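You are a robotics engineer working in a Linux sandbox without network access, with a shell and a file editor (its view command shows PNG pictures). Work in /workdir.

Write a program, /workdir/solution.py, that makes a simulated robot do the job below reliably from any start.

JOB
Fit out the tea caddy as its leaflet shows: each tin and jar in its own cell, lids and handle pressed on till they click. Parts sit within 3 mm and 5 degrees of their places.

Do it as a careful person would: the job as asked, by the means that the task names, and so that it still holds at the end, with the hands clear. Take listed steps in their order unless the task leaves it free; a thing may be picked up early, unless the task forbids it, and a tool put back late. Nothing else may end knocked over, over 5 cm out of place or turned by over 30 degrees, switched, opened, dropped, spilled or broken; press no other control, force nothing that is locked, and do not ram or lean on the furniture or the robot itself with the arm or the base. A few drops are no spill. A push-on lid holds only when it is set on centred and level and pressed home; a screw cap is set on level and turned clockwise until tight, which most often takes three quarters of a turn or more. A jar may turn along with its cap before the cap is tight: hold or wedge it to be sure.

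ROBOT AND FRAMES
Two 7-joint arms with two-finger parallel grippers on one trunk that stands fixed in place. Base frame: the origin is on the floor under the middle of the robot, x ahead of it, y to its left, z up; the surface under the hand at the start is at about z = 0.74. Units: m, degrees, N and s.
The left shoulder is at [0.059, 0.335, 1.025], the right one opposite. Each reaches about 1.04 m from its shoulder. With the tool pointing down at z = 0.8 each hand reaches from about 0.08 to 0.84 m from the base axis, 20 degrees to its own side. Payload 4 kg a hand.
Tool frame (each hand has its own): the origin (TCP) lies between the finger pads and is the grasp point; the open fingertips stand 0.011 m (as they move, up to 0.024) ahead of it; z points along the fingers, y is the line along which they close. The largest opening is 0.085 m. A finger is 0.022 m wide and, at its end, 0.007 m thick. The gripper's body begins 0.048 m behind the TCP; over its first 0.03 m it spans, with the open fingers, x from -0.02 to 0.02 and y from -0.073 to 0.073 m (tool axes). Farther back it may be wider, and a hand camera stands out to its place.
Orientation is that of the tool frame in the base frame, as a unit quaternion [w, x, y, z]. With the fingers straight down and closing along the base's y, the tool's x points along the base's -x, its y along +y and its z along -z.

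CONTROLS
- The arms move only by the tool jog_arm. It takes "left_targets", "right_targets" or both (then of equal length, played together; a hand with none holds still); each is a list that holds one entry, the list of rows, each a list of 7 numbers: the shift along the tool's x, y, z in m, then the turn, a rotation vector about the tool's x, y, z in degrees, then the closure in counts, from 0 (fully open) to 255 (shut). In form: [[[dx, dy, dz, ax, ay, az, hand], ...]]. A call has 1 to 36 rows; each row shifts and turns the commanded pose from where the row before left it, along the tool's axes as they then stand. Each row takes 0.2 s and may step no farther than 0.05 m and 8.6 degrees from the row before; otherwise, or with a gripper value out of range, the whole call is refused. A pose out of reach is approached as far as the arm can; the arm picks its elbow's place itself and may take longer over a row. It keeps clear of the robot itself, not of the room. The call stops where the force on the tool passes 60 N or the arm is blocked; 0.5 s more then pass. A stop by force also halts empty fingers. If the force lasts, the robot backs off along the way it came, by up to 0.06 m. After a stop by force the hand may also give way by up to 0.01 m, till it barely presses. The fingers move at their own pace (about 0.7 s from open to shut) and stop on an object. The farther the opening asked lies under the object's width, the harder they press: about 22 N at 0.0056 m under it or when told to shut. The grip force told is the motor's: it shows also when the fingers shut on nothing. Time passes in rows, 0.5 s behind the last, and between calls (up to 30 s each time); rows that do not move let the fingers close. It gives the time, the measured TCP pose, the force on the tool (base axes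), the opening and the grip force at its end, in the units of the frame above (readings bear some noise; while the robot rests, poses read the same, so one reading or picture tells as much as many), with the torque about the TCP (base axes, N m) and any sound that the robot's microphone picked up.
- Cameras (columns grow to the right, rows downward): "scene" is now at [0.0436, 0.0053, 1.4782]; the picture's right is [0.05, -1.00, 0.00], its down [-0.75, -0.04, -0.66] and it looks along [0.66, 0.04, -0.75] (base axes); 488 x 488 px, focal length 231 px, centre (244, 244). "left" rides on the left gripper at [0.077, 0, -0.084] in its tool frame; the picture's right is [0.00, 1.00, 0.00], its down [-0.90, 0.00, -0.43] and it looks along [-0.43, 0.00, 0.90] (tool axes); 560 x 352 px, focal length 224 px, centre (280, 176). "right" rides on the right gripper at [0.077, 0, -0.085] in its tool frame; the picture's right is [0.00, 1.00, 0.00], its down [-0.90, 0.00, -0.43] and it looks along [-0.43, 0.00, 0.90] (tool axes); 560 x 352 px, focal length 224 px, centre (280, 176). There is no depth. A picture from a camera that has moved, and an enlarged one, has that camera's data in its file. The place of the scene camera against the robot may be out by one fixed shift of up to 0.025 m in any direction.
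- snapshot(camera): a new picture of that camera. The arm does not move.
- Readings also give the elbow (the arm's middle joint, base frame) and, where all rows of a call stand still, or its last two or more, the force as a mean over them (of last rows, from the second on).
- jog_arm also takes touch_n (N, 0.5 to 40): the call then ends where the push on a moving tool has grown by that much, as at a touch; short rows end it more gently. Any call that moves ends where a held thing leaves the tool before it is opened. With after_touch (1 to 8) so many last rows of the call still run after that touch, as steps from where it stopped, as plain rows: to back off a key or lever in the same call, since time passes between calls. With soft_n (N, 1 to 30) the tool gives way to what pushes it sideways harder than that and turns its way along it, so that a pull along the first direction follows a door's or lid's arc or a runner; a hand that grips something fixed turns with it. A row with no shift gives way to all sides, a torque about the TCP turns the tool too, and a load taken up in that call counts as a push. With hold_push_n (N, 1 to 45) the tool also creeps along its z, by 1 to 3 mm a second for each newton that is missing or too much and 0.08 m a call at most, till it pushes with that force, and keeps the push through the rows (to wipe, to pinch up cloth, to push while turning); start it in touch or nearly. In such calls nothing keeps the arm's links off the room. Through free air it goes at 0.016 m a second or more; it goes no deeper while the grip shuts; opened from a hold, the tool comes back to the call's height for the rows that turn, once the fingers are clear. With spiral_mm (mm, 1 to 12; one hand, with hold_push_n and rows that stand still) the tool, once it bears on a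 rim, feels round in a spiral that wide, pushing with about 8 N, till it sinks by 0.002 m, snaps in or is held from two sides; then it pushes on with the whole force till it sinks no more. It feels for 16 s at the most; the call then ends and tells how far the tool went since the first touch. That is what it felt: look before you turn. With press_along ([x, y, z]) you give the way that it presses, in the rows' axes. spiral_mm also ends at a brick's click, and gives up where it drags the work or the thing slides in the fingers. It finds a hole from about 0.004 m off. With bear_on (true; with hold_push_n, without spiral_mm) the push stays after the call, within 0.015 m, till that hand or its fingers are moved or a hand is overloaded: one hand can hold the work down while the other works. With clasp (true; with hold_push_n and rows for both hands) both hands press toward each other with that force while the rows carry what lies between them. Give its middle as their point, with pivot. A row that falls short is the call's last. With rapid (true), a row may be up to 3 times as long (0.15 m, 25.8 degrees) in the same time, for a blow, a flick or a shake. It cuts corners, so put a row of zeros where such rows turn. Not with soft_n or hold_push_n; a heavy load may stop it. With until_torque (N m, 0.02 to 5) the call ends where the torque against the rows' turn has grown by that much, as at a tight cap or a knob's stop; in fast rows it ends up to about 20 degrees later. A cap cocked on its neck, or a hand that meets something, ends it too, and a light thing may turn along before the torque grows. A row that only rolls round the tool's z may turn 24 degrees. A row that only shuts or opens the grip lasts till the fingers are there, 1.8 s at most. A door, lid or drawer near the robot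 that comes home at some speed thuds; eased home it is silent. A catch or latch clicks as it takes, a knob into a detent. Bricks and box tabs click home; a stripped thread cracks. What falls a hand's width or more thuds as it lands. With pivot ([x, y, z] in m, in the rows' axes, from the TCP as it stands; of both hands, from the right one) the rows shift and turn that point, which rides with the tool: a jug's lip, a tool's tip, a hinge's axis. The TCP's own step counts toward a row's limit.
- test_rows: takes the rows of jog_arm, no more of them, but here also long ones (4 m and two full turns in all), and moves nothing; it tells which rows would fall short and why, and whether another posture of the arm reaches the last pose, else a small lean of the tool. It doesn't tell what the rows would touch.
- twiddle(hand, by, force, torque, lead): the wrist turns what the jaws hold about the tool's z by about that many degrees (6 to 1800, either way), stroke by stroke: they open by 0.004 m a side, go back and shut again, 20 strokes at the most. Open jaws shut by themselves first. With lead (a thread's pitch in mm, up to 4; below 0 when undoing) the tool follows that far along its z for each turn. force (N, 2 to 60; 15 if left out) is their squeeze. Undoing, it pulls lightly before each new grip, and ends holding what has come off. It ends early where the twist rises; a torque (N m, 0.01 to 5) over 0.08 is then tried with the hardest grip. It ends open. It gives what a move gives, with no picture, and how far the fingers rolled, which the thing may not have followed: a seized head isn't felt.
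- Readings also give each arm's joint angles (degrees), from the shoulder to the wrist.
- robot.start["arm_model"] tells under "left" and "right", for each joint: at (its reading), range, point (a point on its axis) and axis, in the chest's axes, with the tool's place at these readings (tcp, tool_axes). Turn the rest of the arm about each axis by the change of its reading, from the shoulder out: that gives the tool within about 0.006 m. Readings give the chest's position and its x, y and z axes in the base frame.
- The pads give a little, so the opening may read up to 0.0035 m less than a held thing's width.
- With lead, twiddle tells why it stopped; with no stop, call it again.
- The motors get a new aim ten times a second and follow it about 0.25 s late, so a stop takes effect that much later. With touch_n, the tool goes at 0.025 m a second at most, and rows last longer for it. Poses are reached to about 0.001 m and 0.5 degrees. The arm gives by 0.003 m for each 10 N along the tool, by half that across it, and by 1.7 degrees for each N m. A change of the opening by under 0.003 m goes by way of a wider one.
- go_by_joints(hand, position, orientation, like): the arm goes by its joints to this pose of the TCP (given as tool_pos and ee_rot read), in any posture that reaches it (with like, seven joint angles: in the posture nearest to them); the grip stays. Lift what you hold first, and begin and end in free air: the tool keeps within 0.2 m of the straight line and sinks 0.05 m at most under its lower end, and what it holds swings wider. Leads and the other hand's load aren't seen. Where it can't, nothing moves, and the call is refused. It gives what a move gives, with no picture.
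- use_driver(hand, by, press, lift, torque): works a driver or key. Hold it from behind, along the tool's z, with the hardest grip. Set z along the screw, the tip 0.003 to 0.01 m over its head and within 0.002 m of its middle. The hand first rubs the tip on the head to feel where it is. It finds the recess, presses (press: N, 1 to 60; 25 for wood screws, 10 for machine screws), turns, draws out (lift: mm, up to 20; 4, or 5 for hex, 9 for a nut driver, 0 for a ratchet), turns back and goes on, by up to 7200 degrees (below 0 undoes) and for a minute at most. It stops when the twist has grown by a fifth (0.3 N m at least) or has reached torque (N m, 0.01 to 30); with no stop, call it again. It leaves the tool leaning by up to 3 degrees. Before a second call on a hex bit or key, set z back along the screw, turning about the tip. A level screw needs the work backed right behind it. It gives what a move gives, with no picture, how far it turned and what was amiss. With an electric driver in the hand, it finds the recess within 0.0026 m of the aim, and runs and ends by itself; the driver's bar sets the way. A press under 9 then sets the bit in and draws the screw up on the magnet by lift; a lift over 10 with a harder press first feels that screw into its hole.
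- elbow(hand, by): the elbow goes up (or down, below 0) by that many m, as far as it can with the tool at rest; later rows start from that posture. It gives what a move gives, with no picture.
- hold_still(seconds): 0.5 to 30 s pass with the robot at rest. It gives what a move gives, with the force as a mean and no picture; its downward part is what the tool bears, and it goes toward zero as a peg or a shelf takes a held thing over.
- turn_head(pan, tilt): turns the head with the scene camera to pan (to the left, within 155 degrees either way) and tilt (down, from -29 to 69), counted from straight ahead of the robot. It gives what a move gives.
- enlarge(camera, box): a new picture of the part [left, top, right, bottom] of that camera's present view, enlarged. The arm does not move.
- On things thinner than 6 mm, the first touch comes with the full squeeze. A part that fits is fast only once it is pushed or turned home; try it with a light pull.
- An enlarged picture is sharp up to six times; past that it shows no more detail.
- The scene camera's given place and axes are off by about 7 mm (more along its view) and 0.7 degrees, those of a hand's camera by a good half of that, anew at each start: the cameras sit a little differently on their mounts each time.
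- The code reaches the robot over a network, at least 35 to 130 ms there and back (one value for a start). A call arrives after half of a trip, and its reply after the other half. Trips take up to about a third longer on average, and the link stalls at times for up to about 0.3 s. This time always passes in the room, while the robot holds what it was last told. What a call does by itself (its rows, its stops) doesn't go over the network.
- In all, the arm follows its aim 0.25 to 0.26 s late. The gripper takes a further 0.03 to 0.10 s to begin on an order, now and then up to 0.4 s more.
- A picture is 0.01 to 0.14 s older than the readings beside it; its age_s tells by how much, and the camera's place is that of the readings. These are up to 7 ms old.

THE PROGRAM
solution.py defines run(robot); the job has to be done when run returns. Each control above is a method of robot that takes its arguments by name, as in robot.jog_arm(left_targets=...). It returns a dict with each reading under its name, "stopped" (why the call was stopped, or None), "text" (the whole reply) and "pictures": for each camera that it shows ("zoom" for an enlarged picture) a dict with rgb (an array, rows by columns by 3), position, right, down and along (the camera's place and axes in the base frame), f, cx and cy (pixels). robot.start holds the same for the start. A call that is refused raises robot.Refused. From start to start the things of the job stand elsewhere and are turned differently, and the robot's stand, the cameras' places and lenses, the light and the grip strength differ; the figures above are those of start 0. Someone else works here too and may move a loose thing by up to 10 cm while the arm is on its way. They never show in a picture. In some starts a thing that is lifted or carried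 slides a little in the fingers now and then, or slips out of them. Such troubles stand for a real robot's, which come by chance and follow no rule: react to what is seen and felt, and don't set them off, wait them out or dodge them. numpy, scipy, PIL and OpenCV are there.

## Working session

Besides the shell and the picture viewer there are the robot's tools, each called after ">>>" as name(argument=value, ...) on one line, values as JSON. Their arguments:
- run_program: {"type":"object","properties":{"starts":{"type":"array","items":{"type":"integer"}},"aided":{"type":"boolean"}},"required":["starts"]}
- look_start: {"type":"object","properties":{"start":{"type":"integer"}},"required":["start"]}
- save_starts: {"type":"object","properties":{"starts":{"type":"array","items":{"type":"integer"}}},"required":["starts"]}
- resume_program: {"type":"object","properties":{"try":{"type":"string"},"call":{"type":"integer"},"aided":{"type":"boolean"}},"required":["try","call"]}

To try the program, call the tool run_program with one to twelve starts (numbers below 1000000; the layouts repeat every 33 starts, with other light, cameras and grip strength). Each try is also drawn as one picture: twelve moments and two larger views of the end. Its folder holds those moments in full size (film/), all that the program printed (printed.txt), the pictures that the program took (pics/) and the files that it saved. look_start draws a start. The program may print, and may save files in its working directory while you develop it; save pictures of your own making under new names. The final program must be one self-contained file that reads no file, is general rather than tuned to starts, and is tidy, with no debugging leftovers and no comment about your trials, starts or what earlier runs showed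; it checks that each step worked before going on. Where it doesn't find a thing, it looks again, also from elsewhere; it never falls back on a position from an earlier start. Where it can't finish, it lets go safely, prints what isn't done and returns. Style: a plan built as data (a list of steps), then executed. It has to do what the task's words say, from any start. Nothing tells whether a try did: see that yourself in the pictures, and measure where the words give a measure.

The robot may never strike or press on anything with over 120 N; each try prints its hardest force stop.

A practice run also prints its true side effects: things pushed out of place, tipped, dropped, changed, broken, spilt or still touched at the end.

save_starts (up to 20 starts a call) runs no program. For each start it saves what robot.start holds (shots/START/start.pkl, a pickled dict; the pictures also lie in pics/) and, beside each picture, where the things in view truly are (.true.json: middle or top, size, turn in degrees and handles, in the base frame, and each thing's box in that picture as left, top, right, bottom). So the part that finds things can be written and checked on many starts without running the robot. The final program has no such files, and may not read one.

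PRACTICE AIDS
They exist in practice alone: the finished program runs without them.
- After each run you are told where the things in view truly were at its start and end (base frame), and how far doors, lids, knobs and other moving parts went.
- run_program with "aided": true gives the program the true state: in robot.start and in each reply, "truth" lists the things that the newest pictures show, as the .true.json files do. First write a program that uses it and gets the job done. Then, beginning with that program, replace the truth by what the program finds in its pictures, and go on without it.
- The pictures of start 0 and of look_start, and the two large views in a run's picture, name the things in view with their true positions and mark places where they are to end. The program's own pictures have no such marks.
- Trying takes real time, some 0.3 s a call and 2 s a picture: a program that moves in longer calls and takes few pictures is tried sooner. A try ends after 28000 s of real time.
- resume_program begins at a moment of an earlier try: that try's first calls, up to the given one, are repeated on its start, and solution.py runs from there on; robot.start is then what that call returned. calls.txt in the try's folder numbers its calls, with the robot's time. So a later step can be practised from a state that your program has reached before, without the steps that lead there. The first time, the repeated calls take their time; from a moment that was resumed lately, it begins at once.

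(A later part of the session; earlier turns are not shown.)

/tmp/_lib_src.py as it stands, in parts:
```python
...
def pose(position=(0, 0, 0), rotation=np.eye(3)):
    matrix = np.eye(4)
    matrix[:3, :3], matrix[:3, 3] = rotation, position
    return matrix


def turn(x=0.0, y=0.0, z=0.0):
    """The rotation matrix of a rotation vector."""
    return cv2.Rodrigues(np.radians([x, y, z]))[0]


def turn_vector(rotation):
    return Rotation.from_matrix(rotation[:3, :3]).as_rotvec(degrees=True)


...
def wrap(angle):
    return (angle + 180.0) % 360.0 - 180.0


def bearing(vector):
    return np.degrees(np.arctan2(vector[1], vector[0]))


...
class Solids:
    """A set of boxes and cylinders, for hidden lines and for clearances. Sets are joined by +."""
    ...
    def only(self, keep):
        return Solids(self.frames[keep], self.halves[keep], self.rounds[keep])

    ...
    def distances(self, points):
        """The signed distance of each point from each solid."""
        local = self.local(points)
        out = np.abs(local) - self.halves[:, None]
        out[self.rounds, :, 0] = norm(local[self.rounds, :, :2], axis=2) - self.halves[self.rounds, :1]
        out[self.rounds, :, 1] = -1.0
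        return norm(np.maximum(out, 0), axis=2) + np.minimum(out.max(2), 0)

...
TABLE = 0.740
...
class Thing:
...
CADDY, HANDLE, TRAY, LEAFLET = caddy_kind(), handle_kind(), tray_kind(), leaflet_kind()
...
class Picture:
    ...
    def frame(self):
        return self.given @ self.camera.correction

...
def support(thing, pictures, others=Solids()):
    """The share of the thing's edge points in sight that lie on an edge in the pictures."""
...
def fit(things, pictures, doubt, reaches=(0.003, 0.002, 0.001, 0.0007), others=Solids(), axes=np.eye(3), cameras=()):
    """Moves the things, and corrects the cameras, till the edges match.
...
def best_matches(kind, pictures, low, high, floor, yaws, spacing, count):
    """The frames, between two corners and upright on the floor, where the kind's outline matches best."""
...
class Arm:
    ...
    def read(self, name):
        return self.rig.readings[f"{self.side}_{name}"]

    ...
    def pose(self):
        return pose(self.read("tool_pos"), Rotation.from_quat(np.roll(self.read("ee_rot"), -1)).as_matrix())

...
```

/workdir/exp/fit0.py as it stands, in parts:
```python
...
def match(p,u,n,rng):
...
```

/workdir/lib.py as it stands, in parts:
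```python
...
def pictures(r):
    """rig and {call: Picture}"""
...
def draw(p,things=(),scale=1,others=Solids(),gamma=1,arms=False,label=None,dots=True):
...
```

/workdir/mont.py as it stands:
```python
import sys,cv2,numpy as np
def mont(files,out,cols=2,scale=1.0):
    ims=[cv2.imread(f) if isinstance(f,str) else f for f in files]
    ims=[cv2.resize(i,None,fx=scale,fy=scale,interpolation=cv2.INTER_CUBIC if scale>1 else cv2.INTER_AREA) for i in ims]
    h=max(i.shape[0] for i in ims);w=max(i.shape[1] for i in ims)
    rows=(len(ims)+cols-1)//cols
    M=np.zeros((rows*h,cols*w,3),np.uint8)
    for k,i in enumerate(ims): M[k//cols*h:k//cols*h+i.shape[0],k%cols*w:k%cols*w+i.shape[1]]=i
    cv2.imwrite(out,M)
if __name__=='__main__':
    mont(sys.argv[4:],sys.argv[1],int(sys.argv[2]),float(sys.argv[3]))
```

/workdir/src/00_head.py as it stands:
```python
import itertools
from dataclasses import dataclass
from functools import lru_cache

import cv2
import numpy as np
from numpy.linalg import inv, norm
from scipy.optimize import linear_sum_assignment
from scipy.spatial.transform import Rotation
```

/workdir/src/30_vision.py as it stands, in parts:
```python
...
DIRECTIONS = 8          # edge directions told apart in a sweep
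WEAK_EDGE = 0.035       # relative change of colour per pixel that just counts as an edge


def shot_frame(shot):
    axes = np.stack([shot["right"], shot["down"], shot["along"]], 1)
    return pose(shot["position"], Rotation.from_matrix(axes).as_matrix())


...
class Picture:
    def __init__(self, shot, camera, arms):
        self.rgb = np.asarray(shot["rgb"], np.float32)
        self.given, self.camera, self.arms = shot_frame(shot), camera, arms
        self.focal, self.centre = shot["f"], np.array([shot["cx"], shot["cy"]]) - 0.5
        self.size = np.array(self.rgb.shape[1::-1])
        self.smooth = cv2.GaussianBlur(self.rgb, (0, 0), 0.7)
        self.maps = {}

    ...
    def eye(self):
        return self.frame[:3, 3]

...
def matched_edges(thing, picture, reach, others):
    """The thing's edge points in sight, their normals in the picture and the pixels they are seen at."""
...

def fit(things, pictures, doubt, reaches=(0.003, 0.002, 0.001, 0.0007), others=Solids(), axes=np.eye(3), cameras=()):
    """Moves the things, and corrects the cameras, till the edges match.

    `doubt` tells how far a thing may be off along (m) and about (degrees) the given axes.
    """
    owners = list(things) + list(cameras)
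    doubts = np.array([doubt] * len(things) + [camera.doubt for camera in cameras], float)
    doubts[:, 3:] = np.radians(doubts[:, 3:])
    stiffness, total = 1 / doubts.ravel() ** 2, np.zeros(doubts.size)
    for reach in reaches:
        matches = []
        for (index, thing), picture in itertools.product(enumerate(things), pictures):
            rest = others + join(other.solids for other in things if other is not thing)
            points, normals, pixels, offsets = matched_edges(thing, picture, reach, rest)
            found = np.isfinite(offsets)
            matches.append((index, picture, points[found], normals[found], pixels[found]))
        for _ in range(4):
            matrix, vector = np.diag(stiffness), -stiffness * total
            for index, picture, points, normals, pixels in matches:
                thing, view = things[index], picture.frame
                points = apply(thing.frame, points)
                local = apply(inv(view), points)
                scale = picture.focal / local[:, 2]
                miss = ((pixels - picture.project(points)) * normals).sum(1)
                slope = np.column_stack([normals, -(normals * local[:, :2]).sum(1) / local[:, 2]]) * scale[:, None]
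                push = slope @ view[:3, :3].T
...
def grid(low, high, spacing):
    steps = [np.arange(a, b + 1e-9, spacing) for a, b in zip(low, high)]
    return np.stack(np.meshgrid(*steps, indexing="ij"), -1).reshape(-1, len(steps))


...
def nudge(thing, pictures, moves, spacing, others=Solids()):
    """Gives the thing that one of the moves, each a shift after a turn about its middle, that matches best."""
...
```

```bash
cd /workdir && cat lib.py dev/rec.py dev/x2.py; ls; ls runs | tail -30
```

```text
"""offline access to the source parts and to recorded runs"""
import glob,pickle,os,json,sys
_src=''.join(open(f).read() for f in sorted(glob.glob('/workdir/src/*.py')))
open('/tmp/_lib_src.py','w').write(_src)
exec(compile(_src,'/tmp/_lib_src.py','exec'))
from mont import mont
np.set_printoptions(precision=4,suppress=True,linewidth=170)
def rundir(r): return r if os.path.isdir(str(r)) else glob.glob(f'/workdir/runs/{int(r):03d}_*')[0]
def calls(r):
    d=rundir(r); f=open(d+'/calls.pkl','rb'); out=[]
    while True:
        try: out.append(pickle.load(f))
        except EOFError: return out
@lru_cache(None)
def picfiles(d):
    ns=[n for n,name,kw,r in calls(d)[1:] if isinstance(r,dict) and r['pictures']]
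    fs=sorted((f for f in glob.glob(d+'/pics/*.png') if not os.path.basename(f).startswith('000_')),key=lambda f:int(os.path.basename(f).split('_')[0]))
    if len(fs)!=len(ns): print('picture count mismatch',len(fs),len(ns))
    return dict(zip(ns,fs))
def with_rgb(d,n,r):
    r=dict(r); r['pictures']={k:dict(v,rgb=cv2.imread(picfiles(d)[n] if n else f'{d}/pics/000_{k}.png')[:,:,::-1].copy()) for k,v in r['pictures'].items()}; return r
class Done(BaseException): pass
class Replay:
    class Refused(Exception): pass
    def __init__(s,r,stop=None):
        s.d=rundir(r); s.c=calls(r); s.n=0; s.stop=stop; s.start=with_rgb(s.d,0,s.c[0][3])
    def __getattr__(s,name):
        def f(**kw):
            s.n+=1
            if s.n>=len(s.c) or (s.stop and s.n>s.stop): raise Done('end')
            n,nm,k,r=s.c[s.n]
            if nm!=name and {nm,name}!={'snapshot','enlarge'}: raise Done(f'diverged at {n}: {nm} vs {name}')
            if isinstance(r,str): raise s.Refused(r)
            return with_rgb(s.d,n,r)
        return f
def pictures(r):
    """rig and {call: Picture}"""
    rp=Replay(r); rig=Rig(rp); P={}
    for n,name,kw,rep in rp.c[1:]:
        if isinstance(rep,str): continue
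        rig.readings.update(rep)
        if name in('snapshot','enlarge'):
            cam={'left':rig.left.camera,'right':rig.right.camera,'scene':rig.head}[kw['camera']]
            P[n]=Picture(*with_rgb(rp.d,n,rep)['pictures'].values(),cam,join(a.solids for a in rig.arms)); P[n].tool={a.side:a.pose for a in rig.arms}; P[n].n=n
    return rig,P
def draw(p,things=(),scale=1,others=Solids(),gamma=1,arms=False,label=None,dots=True):
    im=np.uint8((p.rgb[:,:,::-1]/255)**gamma*255); im=cv2.resize(im,None,fx=scale,fy=scale,interpolation=cv2.INTER_CUBIC)
    def dot(u,c):
        u=np.rint((u+.5)*scale-.5).astype(int)
        if 0<=u[0]<im.shape[1] and 0<=u[1]<im.shape[0]: im[u[1]:u[1]+1+(scale>1.5),u[0]:u[0]+1+(scale>1.5)]=c
    for t in things:
        pts,_=t.kind.edges(apply(inv(t.frame),p.eye)); W=apply(t.frame,pts); W=W[p.shows(W,others+join(o.solids for o in things))]
        for u in p.project(W): dot(u,(0,255,0))
        if label and len(W): cv2.putText(im,t.name[:7],tuple(int(x) for x in p.project(t.middle)*scale),0,.4,(255,0,255))
    if arms:
        W=p.arms.wire; W=W[apply(inv(p.frame),W)[:,2]>.01]
        for u in p.project(W): dot(u,(255,255,0))
    cv2.putText(im,str(getattr(p,'n','')),(3,16),0,.55,(255,255,0),1)
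    return im

def rectify(p,o,ex,ey,w,h,res,gamma=.7):
    xs=(np.arange(int(w/res))+.5)*res-w/2; ys=(np.arange(int(h/res))+.5)*res-h/2
    X=np.array(o)+xs[None,:,None]*np.array(ex)-ys[:,None,None]*np.array(ey)
    u=p.project(X).astype(np.float32)
    return np.uint8((cv2.remap(p.rgb,u[...,0],u[...,1],cv2.INTER_CUBIC)[:,:,::-1].clip(0,255)/255)**gamma*255).copy()

# ---- development wrapper
import pickle, time as _time, os as _os
LOG=open('log.txt','w')
def log(*a): print(*a,file=LOG,flush=True)
class Recorder:
    def __init__(s,robot):
        s.robot=robot; s.start=robot.start; s.Refused=robot.Refused; s.n=0; s.f=open('calls.pkl','wb'); s.dump('start',{},robot.start)
    def dump(s,name,kw,r):
        if isinstance(r,dict):
            r=dict(r); r['pictures']={k:{a:b for a,b in v.items() if a!='rgb'} for k,v in (r.get('pictures') or {}).items()}
        pickle.dump((s.n,name,kw,r),s.f); s.f.flush()
    def __getattr__(s,name):
        def f(**kw):
            s.n+=1
            try: r=getattr(s.robot,name)(**kw)
            except s.Refused as e:
                s.dump(name,kw,str(e)); log(s.n,name,'REFUSED',e); raise
            s.dump(name,kw,r); describe(s.n,name,kw,r); return r
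        return f
def describe(n,name,kw,r):
    side='left' if 'left_targets' in kw else 'right' if 'right_targets' in kw else kw.get('hand')
    extra={k:str(v)[:150] for k,v in r.items() if not k.startswith(('left_','right_','chest','head','time_s','text','pictures','truth','left joints','right joints','stopped','stops')) and v}
    opt={k:v for k,v in kw.items() if k in('touch_n','hold_push_n','camera','soft_n')}
    if name=='test_rows':
        if any('short' in k for k in extra): log(n,name,extra)
    elif side: log(n,r.get('time_s'),name[:3],side[0],len(kw.get(side+'_targets',[[]])[0]),opt or '',r[side+'_tool_pos'],'F',r[side+'_force'],'w',r[side+'_grip_width'],(r['stopped'] or '')[28:70],extra or '')
    else: log(n,name,opt,extra or '')
_run=run
def run(robot): _run(Recorder(robot))

def run(robot):
    rig=Rig(robot); L,R=rig.arms
    def park(a): a.cross(pose([.36,.48*a.sign,1.07],tool_axes(a.sign*60)))
    park(R); park(L)
    S=[rig.look(None,grid([x-.17,y-.2,.74],[x+.17,y+.2,.74],.1).tolist()+[[x+.17,y,.85+.17*(x>.6)]],.02) for x in (.44,.78) for y in (-.36,.04,.44)]
    c=Thing('c',CADDY,best_matches(CADDY,S,[.3,-.3],[.8,.5],TABLE,np.arange(0,180,4),.008,1)[0]); log(c.frame[:3,3],bearing(c.frame[:,0]))
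    for tw,p,d,aside in ((-110,-10,.31,.05),(-40,15,.36,-.1),(35,0,.24,.08),(115,-10,.33,-.06)):
        X=c.middle+turn(z=bearing(c.middle-L.shoulder)+tw)@[0,aside,0]
        T=L.viewpoint(X,tw,p,d)
        if T is None: log('no view'); continue
        L.cross(T); rig.look(L,c.solids.wire,.04)
    park(L)
    for X,tw,p,d in (((.48,-.3),-110,0,.33),((.78,-.33),-30,30,.36),((.72,-.06),35,25,.32),((.55,-.15),115,0,.27)):
        T=R.viewpoint(np.array([*X,.78]),tw,p,d)
        if T is None: log('no view'); continue
        R.cross(T); rig.look(R,[[*X,.78]],1)
    park(R)
    rig.look(None,[[.78,-.12,.74],[.78,.3,.74],[.86,.1,.9]],0.03)
dev
exp
lib.py
log.txt
mont.py
pics
runs
shots
show.py
solution.py
src
start0
t1.py
tab.py
v
002_start1
004_start0
005_start0
006_start0
007_start0
008_start0
009_start0
010_start0
011_start0
012_start0
013_start1
013_start13
013_start16
013_start20
013_start22
013_start26
013_start29
013_start3
013_start30
013_start4
013_start7
013_start9
```

```bash
cd /workdir && cat exp/ins.py | head -80; cat dev/x1.py; cat mont.py; for s in 1 3 4 7 9 13 16 20 22 26 29 30; do grep -m1 '^\[' runs/013_start$s/log.txt; python - <<E
import json
t=json.load(open('shots/$s/pics/000_scene.true.json'))
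t=t if isinstance(t,list) else t.get('things',t)
print([ (x) for x in t if 'caddy' in str(x.get('name'))][:1])
E
done; ls runs/013_start1
```

```text
def insert(L,T,rim):
    L.move(shifted(T,UP*(rim+.004)),0.01)
    st=L.move(shifted(T,UP*(rim-.007)),0.0015,touch_n=2)
    for k in range(3):
        if L.pose[2,3]<T[2,3]+rim-.005: break
        pts=[np.array([np.cos(a),np.sin(a),0])*r for a,r in zip(np.arange(1,25)*np.pi/3.5,np.linspace(.0006,.002,24))]
        pts=[np.zeros(3)]+pts+[np.zeros(3)]; Rm=L.aim[:3,:3]
        r=L.jog([[*(Rm.T@(b-a)),0,0,0,255] for a,b in zip(pts,pts[1:])],hold_push_n=2,press_along=[float(x) for x in Rm.T@-UP]); L.aim=L.pose; L.rep(T,'wiggled')
    else: return False
    g=L.aim.copy(); g[2,3]=T[2,3]-.003
    L.move(g,0.004,touch_n=6); return True

def view(arm,X,heading,pitch,dist):
    R=tool_axes(heading,pitch); return pose(np.array(X)-R@(np.array([0.077,0,-0.084])+dist*np.array([-.35,0,.937])),R)
def run(robot):
    rig=Rig(robot); L,R=rig.arms
    def go(a,T):
        log('model',a.joints(T).round(0),a.reaches(T)); a.cross(T); log('real ',a.read('joint angles'))
    PL,PR=pose([.36,.48,1.07],tool_axes(90)),pose([.35,-.5,1.05],tool_axes(-90))
    go(R,PR); go(L,PL)
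    for y in (-.33,0.05,.42): rig.look(None,[[.4,y-.2,.74],[.4,y+.2,.74],[.95,y,.9]])
    C=Thing('caddy',CADDY,upright([.468,.1123,.74],-170.23))
    def calib(a):
        b=bearing(C.middle-a.shoulder)
        for h,p,d in ((-100,0,.25),(-30,20,.3),(40,0,.22),(110,0,.3)):
            go(a,view(a,C.middle,b+h,p,d)); rig.look(a,C.solids.wire)
    calib(L)
    for h,p in ((-90,0),(0,35),(60,10)):
        go(L,view(L,[.66,.41,.8],h,p,.3)); rig.look(L,[[.5,.25,.74],[.77,.57,.9],[.5,.57,.74],[.77,.25,.9]])
    go(L,pose([.62,.15,1.05],tool_axes(0,45))); rig.look(L,[[.77,-.15,.74],[.77,.32,.74],[.95,-.15,1.],[.95,.32,1.]])
    go(L,pose([.62,.35,1.05],tool_axes(-30,45))); rig.look(L,[[.77,-.15,.74],[.77,.32,.74],[.95,-.15,1.],[.95,.32,1.]])
    go(L,PL); calib(R)
    for X in ([.425,-.081,.79],[.546,-.156,.785],[.446,-.188,.75]):
        for h,p in ((-40,-25),(60,20),(130,-15)):
            go(R,view(R,X,h,p,.24)); rig.look(R,[X],.05)
    for h,p in ((0,25),(90,0)):
        go(R,view(R,[.64,-.22,.75],h,p,.35)); rig.look(R,[[.5,-.38,.74],[.78,-.06,.74],[.5,-.06,.74],[.78,-.38,.74]])
    go(R,PR)
    G=pose([0.74,0.41,0.8805],tool_axes(-90)); L.grip(.045)
    go(L,shifted(G,UP*.08)); L.move(shifted(G,UP*.04)); rig.look(L,[[.74,.41,.88]],.2); L.feel(shifted(G,UP*.008),5); L.grip(0)
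    O=inv(L.pose)@upright([.74,.41,.8805],-90); O[1,3]=0
    L.move(shifted(L.aim,UP*.05),.005); rig.look(L,[[.74,.41,.88]],.2)
    T=C.frame@upright([0,0,.2],180)@inv(O)
    go(L,shifted(T,UP*.04)); L.move(T,.02); rig.look(L,[[.74,.41,.88]],2)
    rig.look(None,C.solids.wire,.08)
    X=apply(C.frame,[-.131,0,.07])
    go(R,view(R,X,70,70,.3)); rig.look(R,[X],.04); rig.look(R,[X],.3)
import sys,cv2,numpy as np
def mont(files,out,cols=2,scale=1.0):
    ims=[cv2.imread(f) if isinstance(f,str) else f for f in files]
    ims=[cv2.resize(i,None,fx=scale,fy=scale,interpolation=cv2.INTER_CUBIC if scale>1 else cv2.INTER_AREA) for i in ims]
    h=max(i.shape[0] for i in ims);w=max(i.shape[1] for i in ims)
    rows=(len(ims)+cols-1)//cols
    M=np.zeros((rows*h,cols*w,3),np.uint8)
    for k,i in enumerate(ims): M[k//cols*h:k//cols*h+i.shape[0],k%cols*w:k%cols*w+i.shape[1]]=i
    cv2.imwrite(out,M)
if __name__=='__main__':
    mont(sys.argv[4:],sys.argv[1],int(sys.argv[2]),float(sys.argv[3]))
[0.516 0.044 0.74 ] 160.0
[{'name': 'tea caddy', 'centre': [0.511, 0.063, 0.761], 'size': [0.278, 0.131, 0.042], 'yaw': 161.0, 'tilt': 0, 'foot_top_z': [0.74, 0.782], 'box': [203, 223, 262, 292]}]
[0.492 0.124 0.74 ] 176.0
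[{'name': 'tea caddy', 'centre': [0.471, 0.142, 0.761], 'size': [0.278, 0.131, 0.042], 'yaw': 175.0, 'tilt': 0, 'foot_top_z': [0.74, 0.782], 'box': [185, 205, 240, 278]}]
[0.54  0.116 0.74 ] 20.0
[{'name': 'tea caddy', 'centre': [0.529, 0.122, 0.761], 'size': [0.278, 0.131, 0.042], 'yaw': 18.0, 'tilt': 0, 'foot_top_z': [0.74, 0.782], 'box': [195, 208, 248, 279]}]
[0.58  0.092 0.74 ] 92.0
[{'name': 'tea caddy', 'centre': [0.58, 0.095, 0.761], 'size': [0.278, 0.131, 0.042], 'yaw': -90.0, 'tilt': 0, 'foot_top_z': [0.74, 0.782], 'box': [191, 250, 256, 280]}]
[0.54 0.1  0.74] 20.0
[{'name': 'tea caddy', 'centre': [0.53, 0.114, 0.761], 'size': [0.278, 0.131, 0.042], 'yaw': 21.0, 'tilt': 0, 'foot_top_z': [0.74, 0.782], 'box': [195, 207, 249, 275]}]
[0.596 0.092 0.74 ] 92.0
[{'name': 'tea caddy', 'centre': [0.58, 0.095, 0.761], 'size': [0.278, 0.131, 0.042], 'yaw': -90.0, 'tilt': 0, 'foot_top_z': [0.74, 0.782], 'box': [198, 232, 257, 260]}]
[0.588 0.148 0.74 ] 0.0
[{'name': 'tea caddy', 'centre': [0.567, 0.132, 0.761], 'size': [0.278, 0.131, 0.042], 'yaw': -179.0, 'tilt': 0, 'foot_top_z': [0.74, 0.782], 'box': [194, 178, 232, 235]}]
[0.572 0.124 0.74 ] 20.0
[{'name': 'tea caddy', 'centre': [0.565, 0.107, 0.761], 'size': [0.278, 0.131, 0.042], 'yaw': -162.0, 'tilt': 0, 'foot_top_z': [0.74, 0.782], 'box': [203, 227, 242, 279]}]
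[0.668 0.044 0.74 ] 96.00000000000001
[{'name': 'tea caddy', 'centre': [0.659, 0.051, 0.761], 'size': [0.278, 0.131, 0.042], 'yaw': -85.0, 'tilt': 0, 'foot_top_z': [0.74, 0.782], 'box': [191, 205, 267, 243]}]
[0.54  0.204 0.74 ] 176.0
[{'name': 'tea caddy', 'centre': [0.522, 0.223, 0.761], 'size': [0.278, 0.131, 0.042], 'yaw': -3.0, 'tilt': 0, 'foot_top_z': [0.74, 0.782], 'box': [182, 229, 230, 288]}]
[0.596 0.084 0.74 ] 88.0
[{'name': 'tea caddy', 'centre': [0.58, 0.095, 0.761], 'size': [0.278, 0.131, 0.042], 'yaw': -90.0, 'tilt': 0, 'foot_top_z': [0.74, 0.782], 'box': [188, 238, 268, 277]}]
[0.588 0.204 0.74 ] 172.0
[{'name': 'tea caddy', 'centre': [0.591, 0.203, 0.761], 'size': [0.278, 0.131, 0.042], 'yaw': 171.0, 'tilt': 0, 'foot_top_z': [0.74, 0.782], 'box': [181, 208, 228, 262]}]
calls.pkl
calls.txt
film
film.png
log.txt
pics
printed.txt
solution.py
```

```bash
cd /workdir && cat > t2.py <<'E'
from lib import *
rig,P=pictures('runs/013_start7')
ims=[draw(P[n]) for n in (10,9,8,7,6,5)]
mont(ims,'v/a.png',3,1)
ims=[draw(P[n]) for n in (13,16,19,22,27,30,33,36)]
mont(ims,'v/b.png',3,.9)
import json
t=json.load(open('shots/7/pics/000_scene.true.json'))
for x in t: print(x['name'],x['centre'],x.get('yaw'))
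E
python t2.py
```

```text
Traceback (most recent call last):
  File "/workdir/t2.py", line 9, in <module>
    for x in t: print(x['name'],x['centre'],x.get('yaw'))
                      ~^^^^^^^^
TypeError: string indices must be integers, not 'str'
```

View /workdir/v/a.png

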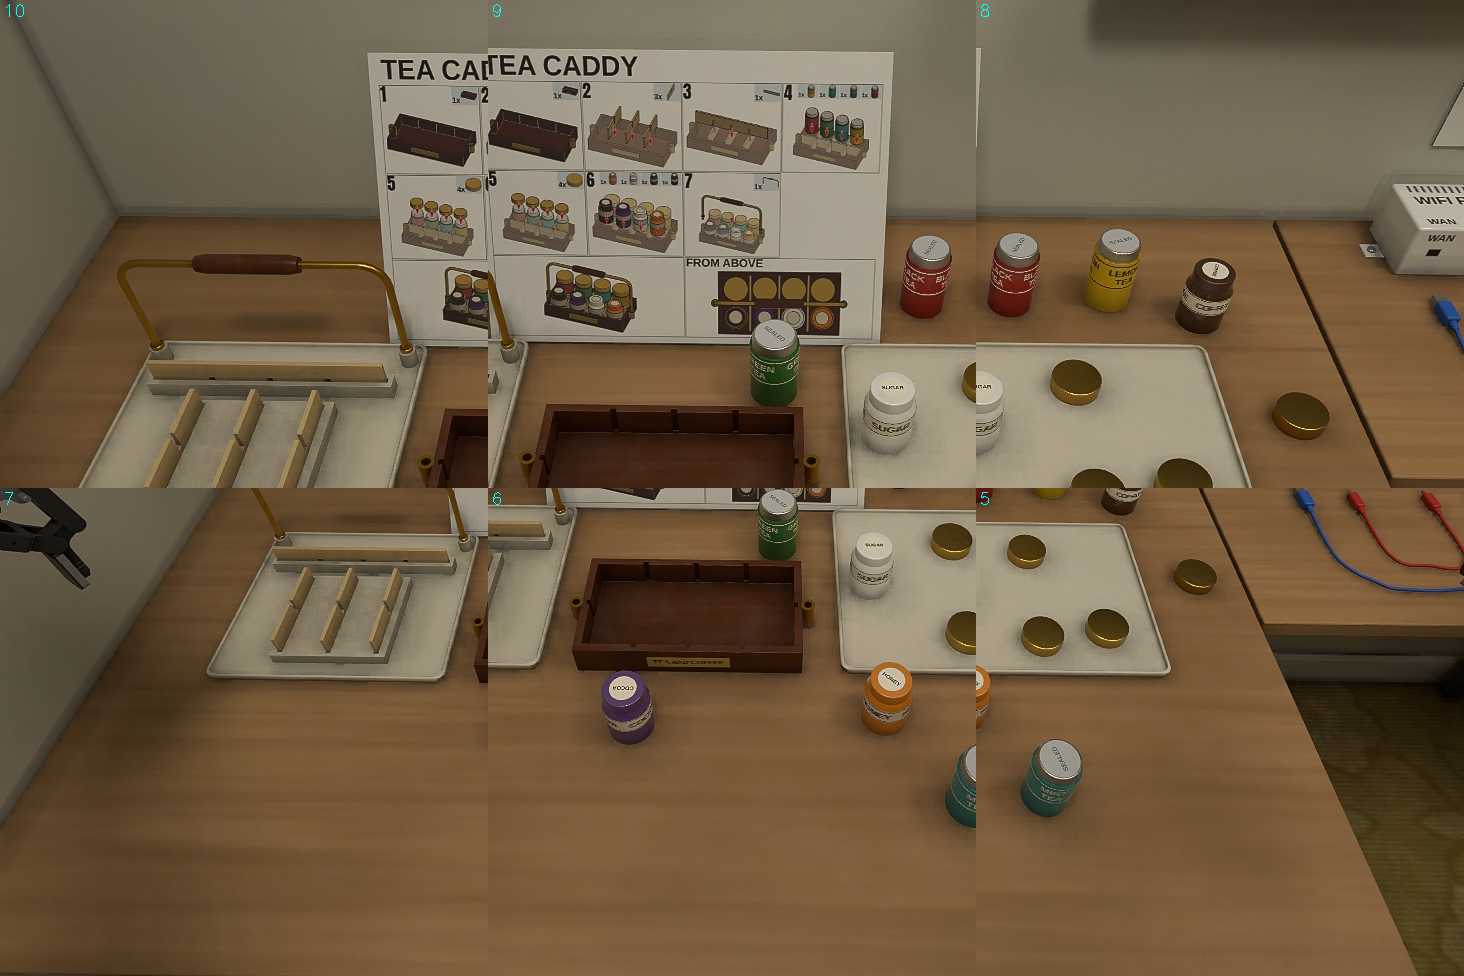

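View /workdir/v/b.png

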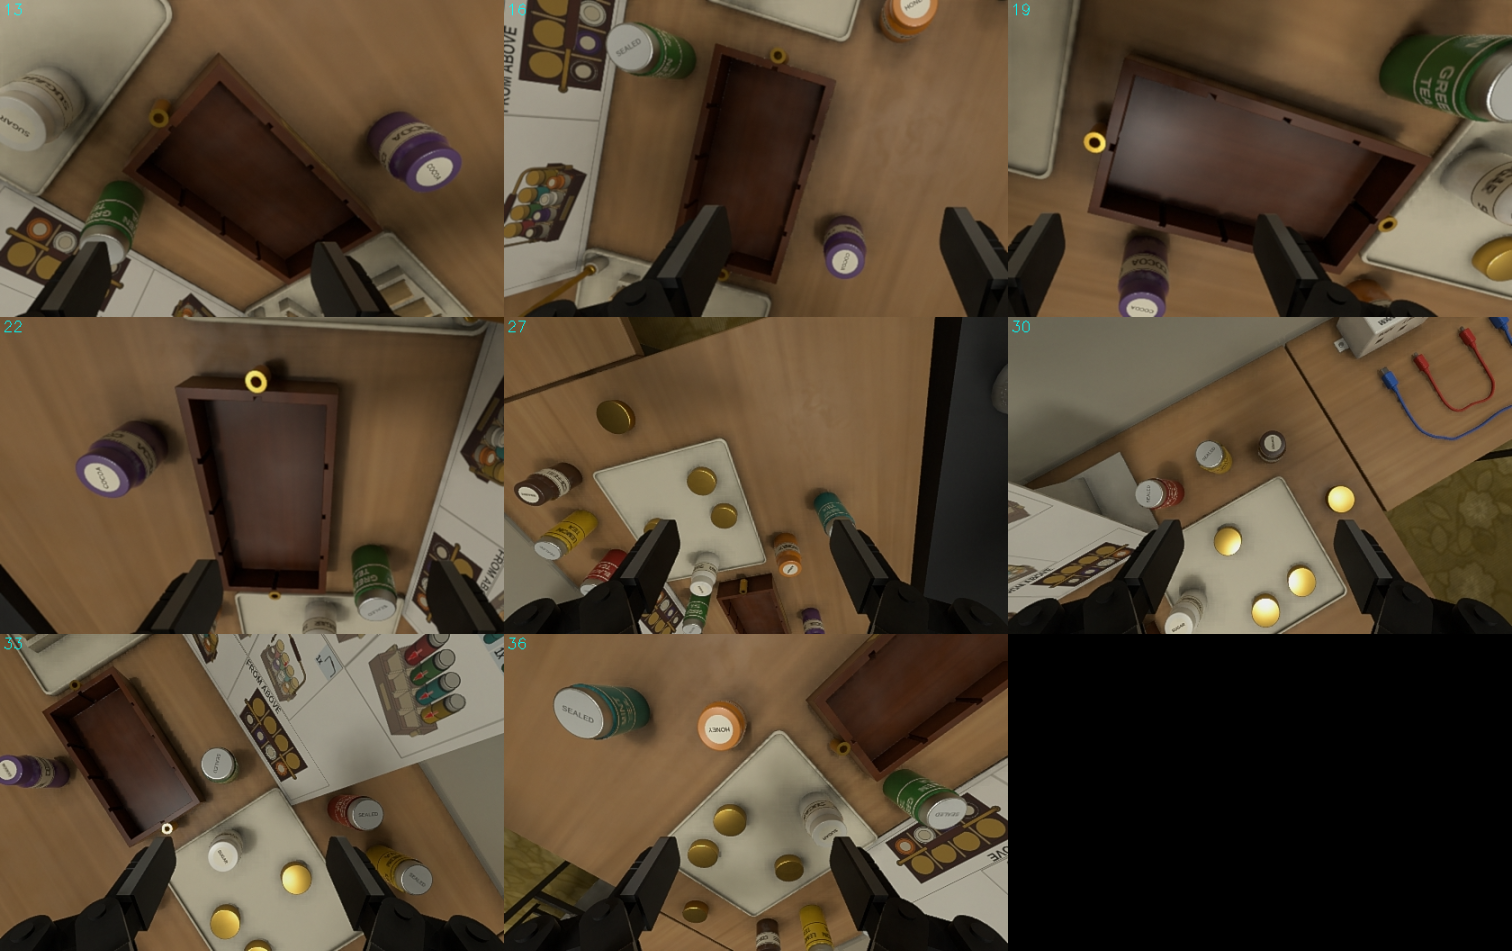

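```bash
cd /workdir && cat >> lib.py <<'E'

def truth(s):
    out={}
    for cam in ('scene','left','right'):
        t=json.load(open(f'/workdir/shots/{s%33}/pics/000_{cam}.true.json')); t=t if isinstance(t,list) else t['things']
        for x in t: out.setdefault(x['name'],x)
    return out
E
cat > t2.py <<'E'
from lib import *
import time
for s in map(int,sys.argv[1:]):
    rig,P=pictures(f'runs/013_start{s}'); T=truth(s)
    S=[P[n] for n in range(5,11)]; Lp=[P[n] for n in (13,16,19,22)]
    t0=time.time()
    c=Thing('c',CADDY,best_matches(CADDY,S,[.3,-.3],[.8,.5],TABLE,np.arange(0,180,4),.008,1)[0]); t1=time.time()
    rough=c.frame.copy(); yaw=bearing(rough[:,0])
    c.frame=best_matches(CADDY,Lp,rough[:3,3]-.045,rough[:3,3]+.045,TABLE,yaw+np.arange(-6,7,2),.005,1)[0]
    fit([c],Lp,(.01,.01,1e-5,1e-3,1e-3,3),(.008,.005,.003,.002,.001,.0007),cameras=[rig.left.camera]); t2=time.time()
    tc=T['tea caddy']
    rig.head.correction=inv(S[0].given)@pose((c.frame-rough)[:3,3])@S[0].given
    for _ in range(1): fit([c],S,(1e-5,)*6,(.01,.006,.004,.002,.001),cameras=[rig.head])
    print(s,(c.middle-tc['centre'])*1000,round(wrap(2*(bearing(c.frame[:,0])-tc['yaw']))/2,1),'sup',round(support(c,Lp),2),round(support(c,S),2),'head',rig.head.correction[:3,3]*1000,turn_vector(rig.head.correction).round(1),round(t1-t0,1),round(t2-t1,1))
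    trays=best_matches(TRAY,S,[.45,-.4],[.8,.6],TABLE,[-3,0,3],.008,30)
    tr=[trays[0]]+[f for f in trays if norm((f-trays[0])[:3,3])>.3][:1]
    for f in tr:
        t=Thing('t',TRAY,f); fit([t],S,(.01,.01,1e-5,1e-3,1e-3,3),(.008,.005,.003)); print('  tray',t.frame[:3,3],round(bearing(t.frame[:,0]),1),round(support(t,S),2))
    f=best_matches(LEAFLET,S,[.75,-.3],[1.1,.5],TABLE,[-3,0,3],.008,1)
    t=Thing('t',LEAFLET,f[0]); fit([t],S,(.01,.01,1e-5,1e-3,1e-3,3),(.008,.005,.003)); print('  leaflet',t.frame[:3,3],round(bearing(t.frame[:,0]),1),round(support(t,S),2), [(k,v['centre']) for k,v in T.items() if 'tray' in k or 'leaf' in k or 'long' in k])
E
python t2.py 1 3 4 7 9 13 16 20 22 26 29 30
```

```text
1 [-0.196   1.0069 -0.1   ] 1.0 sup 0.0 0.98 head [-15.6665   1.0108  -2.5959] [-0.1 -0.4 -0.3] 3.0 0.7
  tray [0.6335 0.3607 0.74  ] 0.6 0.96
  tray [ 0.6415 -0.2656  0.74  ] 0.7 0.95
  leaflet [0.923  0.0526 0.74  ] 3.3 0.46 [('long divider', [0.699, 0.36, 0.766])]
3 [-0.1551 -0.4259 -0.1   ] -0.5 sup 0.92 0.98 head [-15.7337  11.1807   7.1569] [-0.2 -0.2  0.4] 2.9 0.6
  tray [0.6384 0.4074 0.74  ] -0.3 0.96
  tray [ 0.6364 -0.2188  0.74  ] -0.2 0.98
  leaflet [0.9316 0.0915 0.74  ] -0.2 0.88 [('long divider', [0.699, 0.41, 0.766])]
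4 [ 0.4293  0.1118 -0.1005] -0.3 sup 0.91 0.98 head [-11.7955   8.6524   7.6335] [0.1 0.3 0.4] 3.0 0.5
  tray [0.638  0.4081 0.74  ] -0.2 0.96
  tray [ 0.6372 -0.2186  0.74  ] -0.1 0.98
  leaflet [0.932  0.0921 0.74  ] -0.0 0.84 [('long divider', [0.699, 0.41, 0.766])]
7 [ 0.2021 -2.9668 -0.1   ] -0.1 sup 0.0 0.96 head [-0.2883  4.6187  3.0109] [ 0.2  0.2 -0.2] 2.4 0.5
  tray [ 0.6376 -0.2217  0.74  ] -0.0 0.93
  tray [0.638  0.4049 0.74  ] -0.2 0.95
  leaflet [0.9313 0.0898 0.74  ] 0.0 0.78 [('long divider', [0.699, 0.41, 0.766])]
9 [-0.7042 -0.3789 -0.0999] -0.5 sup 0.91 0.99 head [-11.489   -1.0256  23.9776] [-0.6 -0.3  0.2] 2.5 0.5
  tray [0.6887 0.4073 0.74  ] -0.3 0.96
  tray [ 0.6838 -0.2191  0.74  ] -0.0 0.77
  leaflet [0.9814 0.0908 0.74  ] -0.4 0.86 [('long divider', [0.749, 0.41, 0.766])]
13 [ 0.502   0.3613 -0.1002] -0.0 sup 0.82 0.96 head [-5.134  19.1475  2.9999] [0.5 0.2 0.4] 2.5 0.6
  tray [0.6321 0.4083 0.74  ] -0.2 0.93
  tray [ 0.6322 -0.2184  0.74  ] 0.0 0.96
  leaflet [0.9319 0.0935 0.74  ] 0.1 0.75 [('long divider', [0.699, 0.41, 0.766])]
16 [ 0.6849  0.4839 -0.0997] -0.7 sup 0.9 0.97 head [10.1362 18.0458 13.9238] [0.2 0.  0.3] 2.5 0.5
  tray [0.6405 0.4086 0.74  ] -0.4 0.96
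  tray [ 0.6355 -0.2177  0.74  ] -0.4 0.98
  leaflet [0.9321 0.0917 0.74  ] -0.6 0.89 [('long divider', [0.699, 0.41, 0.766])]
20 [ 0.6483  1.1167 -0.1   ] -0.1 sup 0.0 0.78 head [15.8589 14.872  13.6109] [ 0.5 -0.1  0.4] 2.5 0.6
  tray [0.6423 0.4144 0.74  ] 0.1 0.92
  tray [ 0.6365 -0.2171  0.74  ] -0.3 0.98
  leaflet [0.9394 0.0924 0.74  ] -0.1 0.67 [('long divider', [0.699, 0.41, 0.766])]
22 [ 3.5127  3.3194 -0.1   ] 0.3 sup 0.36 0.95 head [-6.3071  1.1869 18.4721] [ 0.1 -0.2 -0.9] 3.2 0.7
  tray [0.637 0.361 0.74 ] 0.7 0.96
  tray [ 0.6458 -0.2657  0.74  ] 0.8 0.98
  leaflet [0.9348 0.0491 0.74  ] 0.9 0.79 [('long divider', [0.699, 0.36, 0.766])]
26 [ 4.1092  0.5949 -0.0998] -1.0 sup 0.71 0.95 head [-20.3072  13.4067   0.6241] [ 0.1 -0.   1.1] 3.1 0.7
  tray [ 0.6338 -0.1197  0.74  ] -1.3 0.94
  tray [0.6483 0.5062 0.74  ] -1.4 0.96
  leaflet [0.9342 0.1867 0.74  ] -1.4 0.8 [('long divider', [0.699, 0.51, 0.766])]
29 [ 0.3346  0.806  -0.1002] -0.1 sup 0.88 0.97 head [-16.7897  11.106    2.2209] [-0.2  0.3  0.1] 2.9 0.6
  tray [0.6326 0.4086 0.74  ] -0.3 0.95
  tray [ 0.6374 -0.218   0.74  ] -0.1 0.97
  leaflet [0.8695 0.1005 0.74  ] 0.1 0.4 [('long divider', [0.699, 0.41, 0.766])]
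30 [ 1.9487  0.8846 -0.1   ] 1.1 sup 0.3 0.95 head [ 13.3937 -13.799   22.9469] [-0.4 -0.8 -0.2] 2.9 0.6
  tray [0.6327 0.4604 0.74  ] 1.4 0.94
  tray [ 0.65   -0.1661  0.74  ] 1.6 0.98
  leaflet [0.9347 0.1543 0.74  ] 1.5 0.92 [('long divider', [0.699, 0.46, 0.766])]
```

```bash
cd /workdir && python - <<'E'
import re
s=open('src/30_vision.py').read()
s=s.replace("""        self.given, self.camera, self.arms = shot_frame(shot), camera, arms
""","""        self.given, self.camera = shot_frame(shot), camera
        self.arms = arms.only(arms.distances([shot["position"]])[:, 0] > 0.015)
""")
open('src/30_vision.py','w').write(s)
E
python t2.py 1 7 20 22 26 29 30 | grep -v tray; cat > t3.py <<'E'
from lib import *
ims=[]
for s in (1,29):
    rig,P=pictures(f'runs/013_start{s}')
    ims+=[draw(P[n]) for n in (10,9,8)]
mont(ims,'v/a.png',3,.8)
E
python t3.py
```

```text
1 [ 0.0169 -0.083  -0.1003] 0.8 sup 0.69 0.98 head [-16.8541   0.9909  -2.6018] [-0.1 -0.2 -0. ] 3.2 0.8
  leaflet [0.9239 0.0443 0.74  ] 3.0 0.4 [('long divider', [0.699, 0.36, 0.766])]
7 [-0.227  -0.4396 -0.0999] -0.2 sup 0.91 0.96 head [-3.8149  5.046   2.643 ] [ 0.2  0.3 -0.1] 3.2 0.7
  leaflet [0.8699 0.0982 0.74  ] -0.1 0.39 [('long divider', [0.699, 0.41, 0.766])]
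20 [-0.8231  0.8683 -0.0998] 0.1 sup 0.93 0.77 head [23.0836 35.3854 14.1531] [ 1.9 -0.6  0.4] 3.2 0.6
  leaflet [0.9567 0.089  0.74  ] -2.1 0.51 [('long divider', [0.699, 0.41, 0.766])]
22 [ 3.2308  4.0628 -0.1   ] -0.1 sup 0.51 0.95 head [-10.852    1.678   18.0827] [ 0.1  0.1 -0.6] 3.0 0.6
  leaflet [0.9345 0.0552 0.74  ] 0.4 0.88 [('long divider', [0.699, 0.36, 0.766])]
26 [ 4.1092  0.5949 -0.0998] -1.0 sup 0.71 0.95 head [-20.3072  13.4067   0.6241] [ 0.1 -0.   1.1] 3.5 0.6
  leaflet [0.9342 0.1867 0.74  ] -1.4 0.8 [('long divider', [0.699, 0.51, 0.766])]
29 [ 0.3346  0.806  -0.1002] -0.1 sup 0.88 0.97 head [-16.7897  11.106    2.2209] [-0.2  0.3  0.1] 2.9 0.6
  leaflet [0.8695 0.1005 0.74  ] 0.1 0.4 [('long divider', [0.699, 0.41, 0.766])]
30 [-0.5972 -0.3426 -0.1001] -0.5 sup 0.91 0.96 head [-1.1924 -7.8014 18.5716] [-0.4  0.2  1.2] 2.8 0.6
  leaflet [0.9304 0.1508 0.74  ] -0.1 0.92 [('long divider', [0.699, 0.46, 0.766])]
```

View /workdir/v/a.png

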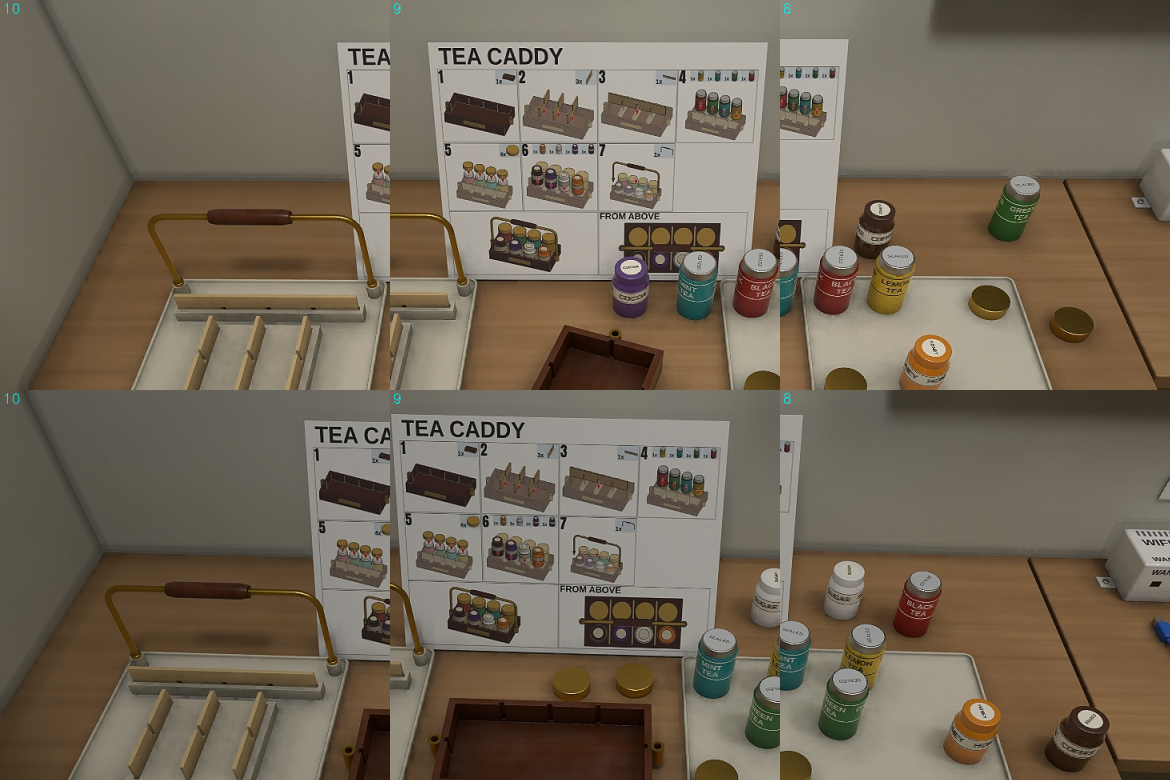

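```bash
cd /workdir && python - <<'E'
s=open('src/30_vision.py').read()
s=s.replace('''def fit(things, pictures, doubt, reaches=(0.003, 0.002, 0.001, 0.0007), others=Solids(), axes=np.eye(3), cameras=()):
    """Moves the things, and corrects the cameras, till the edges match.

    `doubt` tells how far a thing may be off along (m) and about (degrees) the given axes.
    """
''','''def fit(things, pictures, doubt, reaches=FINE, others=Solids(), axes=np.eye(3), cameras=(), guides=None):
    """Moves the things, and corrects the cameras, till the edges match.

    `doubt` tells how far a thing may be off along (m) and about (degrees) the given axes.
    `guides` tells for the first round where each picture, taken by itself, shows the thing.
    """
''')
s=s.replace('''            points, normals, pixels, offsets = matched_edges(thing, picture, reach, rest)
            found = np.isfinite(offsets)
            matches.append((index, picture, points[found], normals[found], pixels[found]))
        for _ in range(4):
''','''            if not guides or picture in guides:
                subject = (guides[picture], picture, 0.001) if guides else (thing, picture, reach)
                points, normals, pixels, offsets = matched_edges(*subject, rest)
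                found = np.isfinite(offsets)
                matches.append((index, picture, points[found], normals[found], pixels[found]))
        guides = None
        for _ in range(4):
''')
s=s.replace('''WEAK_EDGE = 0.035       # relative change of colour per pixel that just counts as an edge
''','''WEAK_EDGE = 0.035       # relative change of colour per pixel that just counts as an edge
FINE = (0.003, 0.002, 0.001, 0.0007)                # how far edges are looked for, round by round
COARSE = (0.006, 0.004) + FINE
STANDING = (0.01, 0.01, 1e-5, 1e-3, 1e-3, 3)        # doubts about a thing that stands on a known level
UNSURE = (0.01, 0.01, 0.005, 1, 1, 3)
KNOWN = (1e-5,) * 6
''')
s+='''

def slides(reach, spacing, yaws=(0,)):
    """Moves on the level, for a nudge."""
    return grid((-reach, -reach, 0), (reach, reach, 0), spacing), [turn(z=yaw) for yaw in yaws]


def calibrate(camera, thing, pictures, doubt):
    """Corrects the camera so that all its pictures agree on the thing. Gives their support."""
    guides = {}
    for picture in pictures:
        guess = replace(thing)
        nudge(guess, [picture], slides(0.045, 0.005, range(-6, 7, 2)), 0.005)
        fit([guess], [picture], UNSURE, COARSE)
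        if support(guess, [picture]) > 0.7:
            guides[picture] = guess
    fit([thing], pictures, doubt, (0.1, 0.02)[:1] + FINE, cameras=[camera], guides=guides)
    return support(thing, pictures)
'''
s=s.replace("(0.1, 0.02)[:1] + FINE","(0.1,) + FINE")
open('src/30_vision.py','w').write(s)
h=open('src/00_head.py').read().replace("import dataclass","import dataclass, replace"); open('src/00_head.py','w').write(h)
E
cat > t2.py <<'E'
from lib import *
import time
for s in map(int,sys.argv[1:]):
    rig,P=pictures(f'runs/013_start{s}'); T=truth(s)
    S=[P[n] for n in range(5,11)]; Lp=[P[n] for n in (13,16,19,22)]
    t0=time.time()
    c=Thing('c',CADDY,best_matches(CADDY,S,[.3,-.3],[.8,.5],TABLE,np.arange(0,180,4),.008,1)[0]); t1=time.time()
    a=calibrate(rig.left.camera,c,Lp,STANDING); t2=time.time()
    b=calibrate(rig.head,c,S,KNOWN)
    tc=T['tea caddy']
    print(s,(c.middle-tc['centre'])*1000,round(wrap(2*(bearing(c.frame[:,0])-tc['yaw']))/2,1),'sup',round(a,2),round(b,2),'head',(rig.head.correction[:3,3]*1000).round(),turn_vector(rig.head.correction).round(1),'hand',(rig.left.camera.correction[:3,3]*1000).round(1),turn_vector(rig.left.camera.correction).round(1),round(t1-t0,1),round(t2-t1,1))
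E
python t2.py 1 3 4 7 9 13 16 20 22 26 29 30
```

```text
1 [ 0.6411 -0.2486 -0.1008] 0.2 sup 0.9 0.98 head [-21.   1.  -2.] [-0.1  0.1  0.4] hand [-2.8  1.   5.6] [ 0.  -0.1  0.2] 3.4 1.0
3 [-0.1546 -0.427  -0.1   ] -0.5 sup 0.92 0.98 head [-16.  11.   7.] [-0.2 -0.2  0.4] hand [ 1.9 -1.9  1.8] [-0.  -0.1  0.2] 3.5 1.0
4 [ 0.4272  0.1108 -0.1005] -0.3 sup 0.91 0.98 head [-12.   9.   8.] [0.1 0.3 0.5] hand [-3.1  0.5  1.9] [ 0.3 -0.1 -0. ] 3.3 0.9
7 [-0.2277 -0.4399 -0.0999] -0.2 sup 0.91 0.96 head [-4.  5.  3.] [ 0.2  0.3 -0.1] hand [ 1.5 -1.2 -5.8] [-0.3 -0.  -0.2] 3.3 0.9
9 [-0.7036 -0.3803 -0.0999] -0.5 sup 0.91 0.99 head [-11.  -1.  24.] [-0.6 -0.3  0.2] hand [-0.4 -5.2  7. ] [-0.4  0.3  0.2] 3.4 0.9
13 [ 0.4844  1.0963 -0.1001] 0.1 sup 0.86 0.96 head [-5. 19.  3.] [0.5 0.1 0.4] hand [-2.3  0.8  6.8] [-0.3  0.  -0.4] 3.4 0.9
16 [ 0.6839  0.4687 -0.0996] -0.7 sup 0.9 0.97 head [10. 18. 14.] [0.1 0.  0.3] hand [-2.7  1.5  7.3] [-0.1  0.2 -0.2] 3.4 1.0
20 [-0.8227  0.8687 -0.0998] 0.1 sup 0.93 0.97 head [10.  3. 13.] [-0.4  0.3 -0.1] hand [ 0.3  1.  -2.7] [-0.1  0.1  0.3] 3.5 0.9
22 [ 0.0057 -0.0709 -0.1001] -0.6 sup 0.82 0.95 head [-11.   4.  16.] [ 0.1  0.3 -0.2] hand [ 3.2  3.2 -1.4] [-0.4 -0.2  0.8] 3.6 1.0
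26 [ 0.2507  0.0982 -0.0999] 0.2 sup 0.93 0.95 head [-9. 14.  0.] [ 0.1 -0.8  0.1] hand [ 4.9 -1.7 -1.3] [-0.   0.1 -0.1] 3.5 0.9
29 [ 0.3409  0.8102 -0.1002] -0.1 sup 0.88 0.97 head [-16.  11.   2.] [-0.2  0.2  0.1] hand [ 0.3 -4.5  5.4] [-0.2 -0.1 -0. ] 3.5 1.0
30 [-0.5972 -0.3427 -0.1001] -0.5 sup 0.91 0.96 head [-1. -8. 19.] [-0.4  0.2  1.2] hand [ 1.   1.6 -3.9] [-0.1 -0.1  0.3] 3.6 1.0
```

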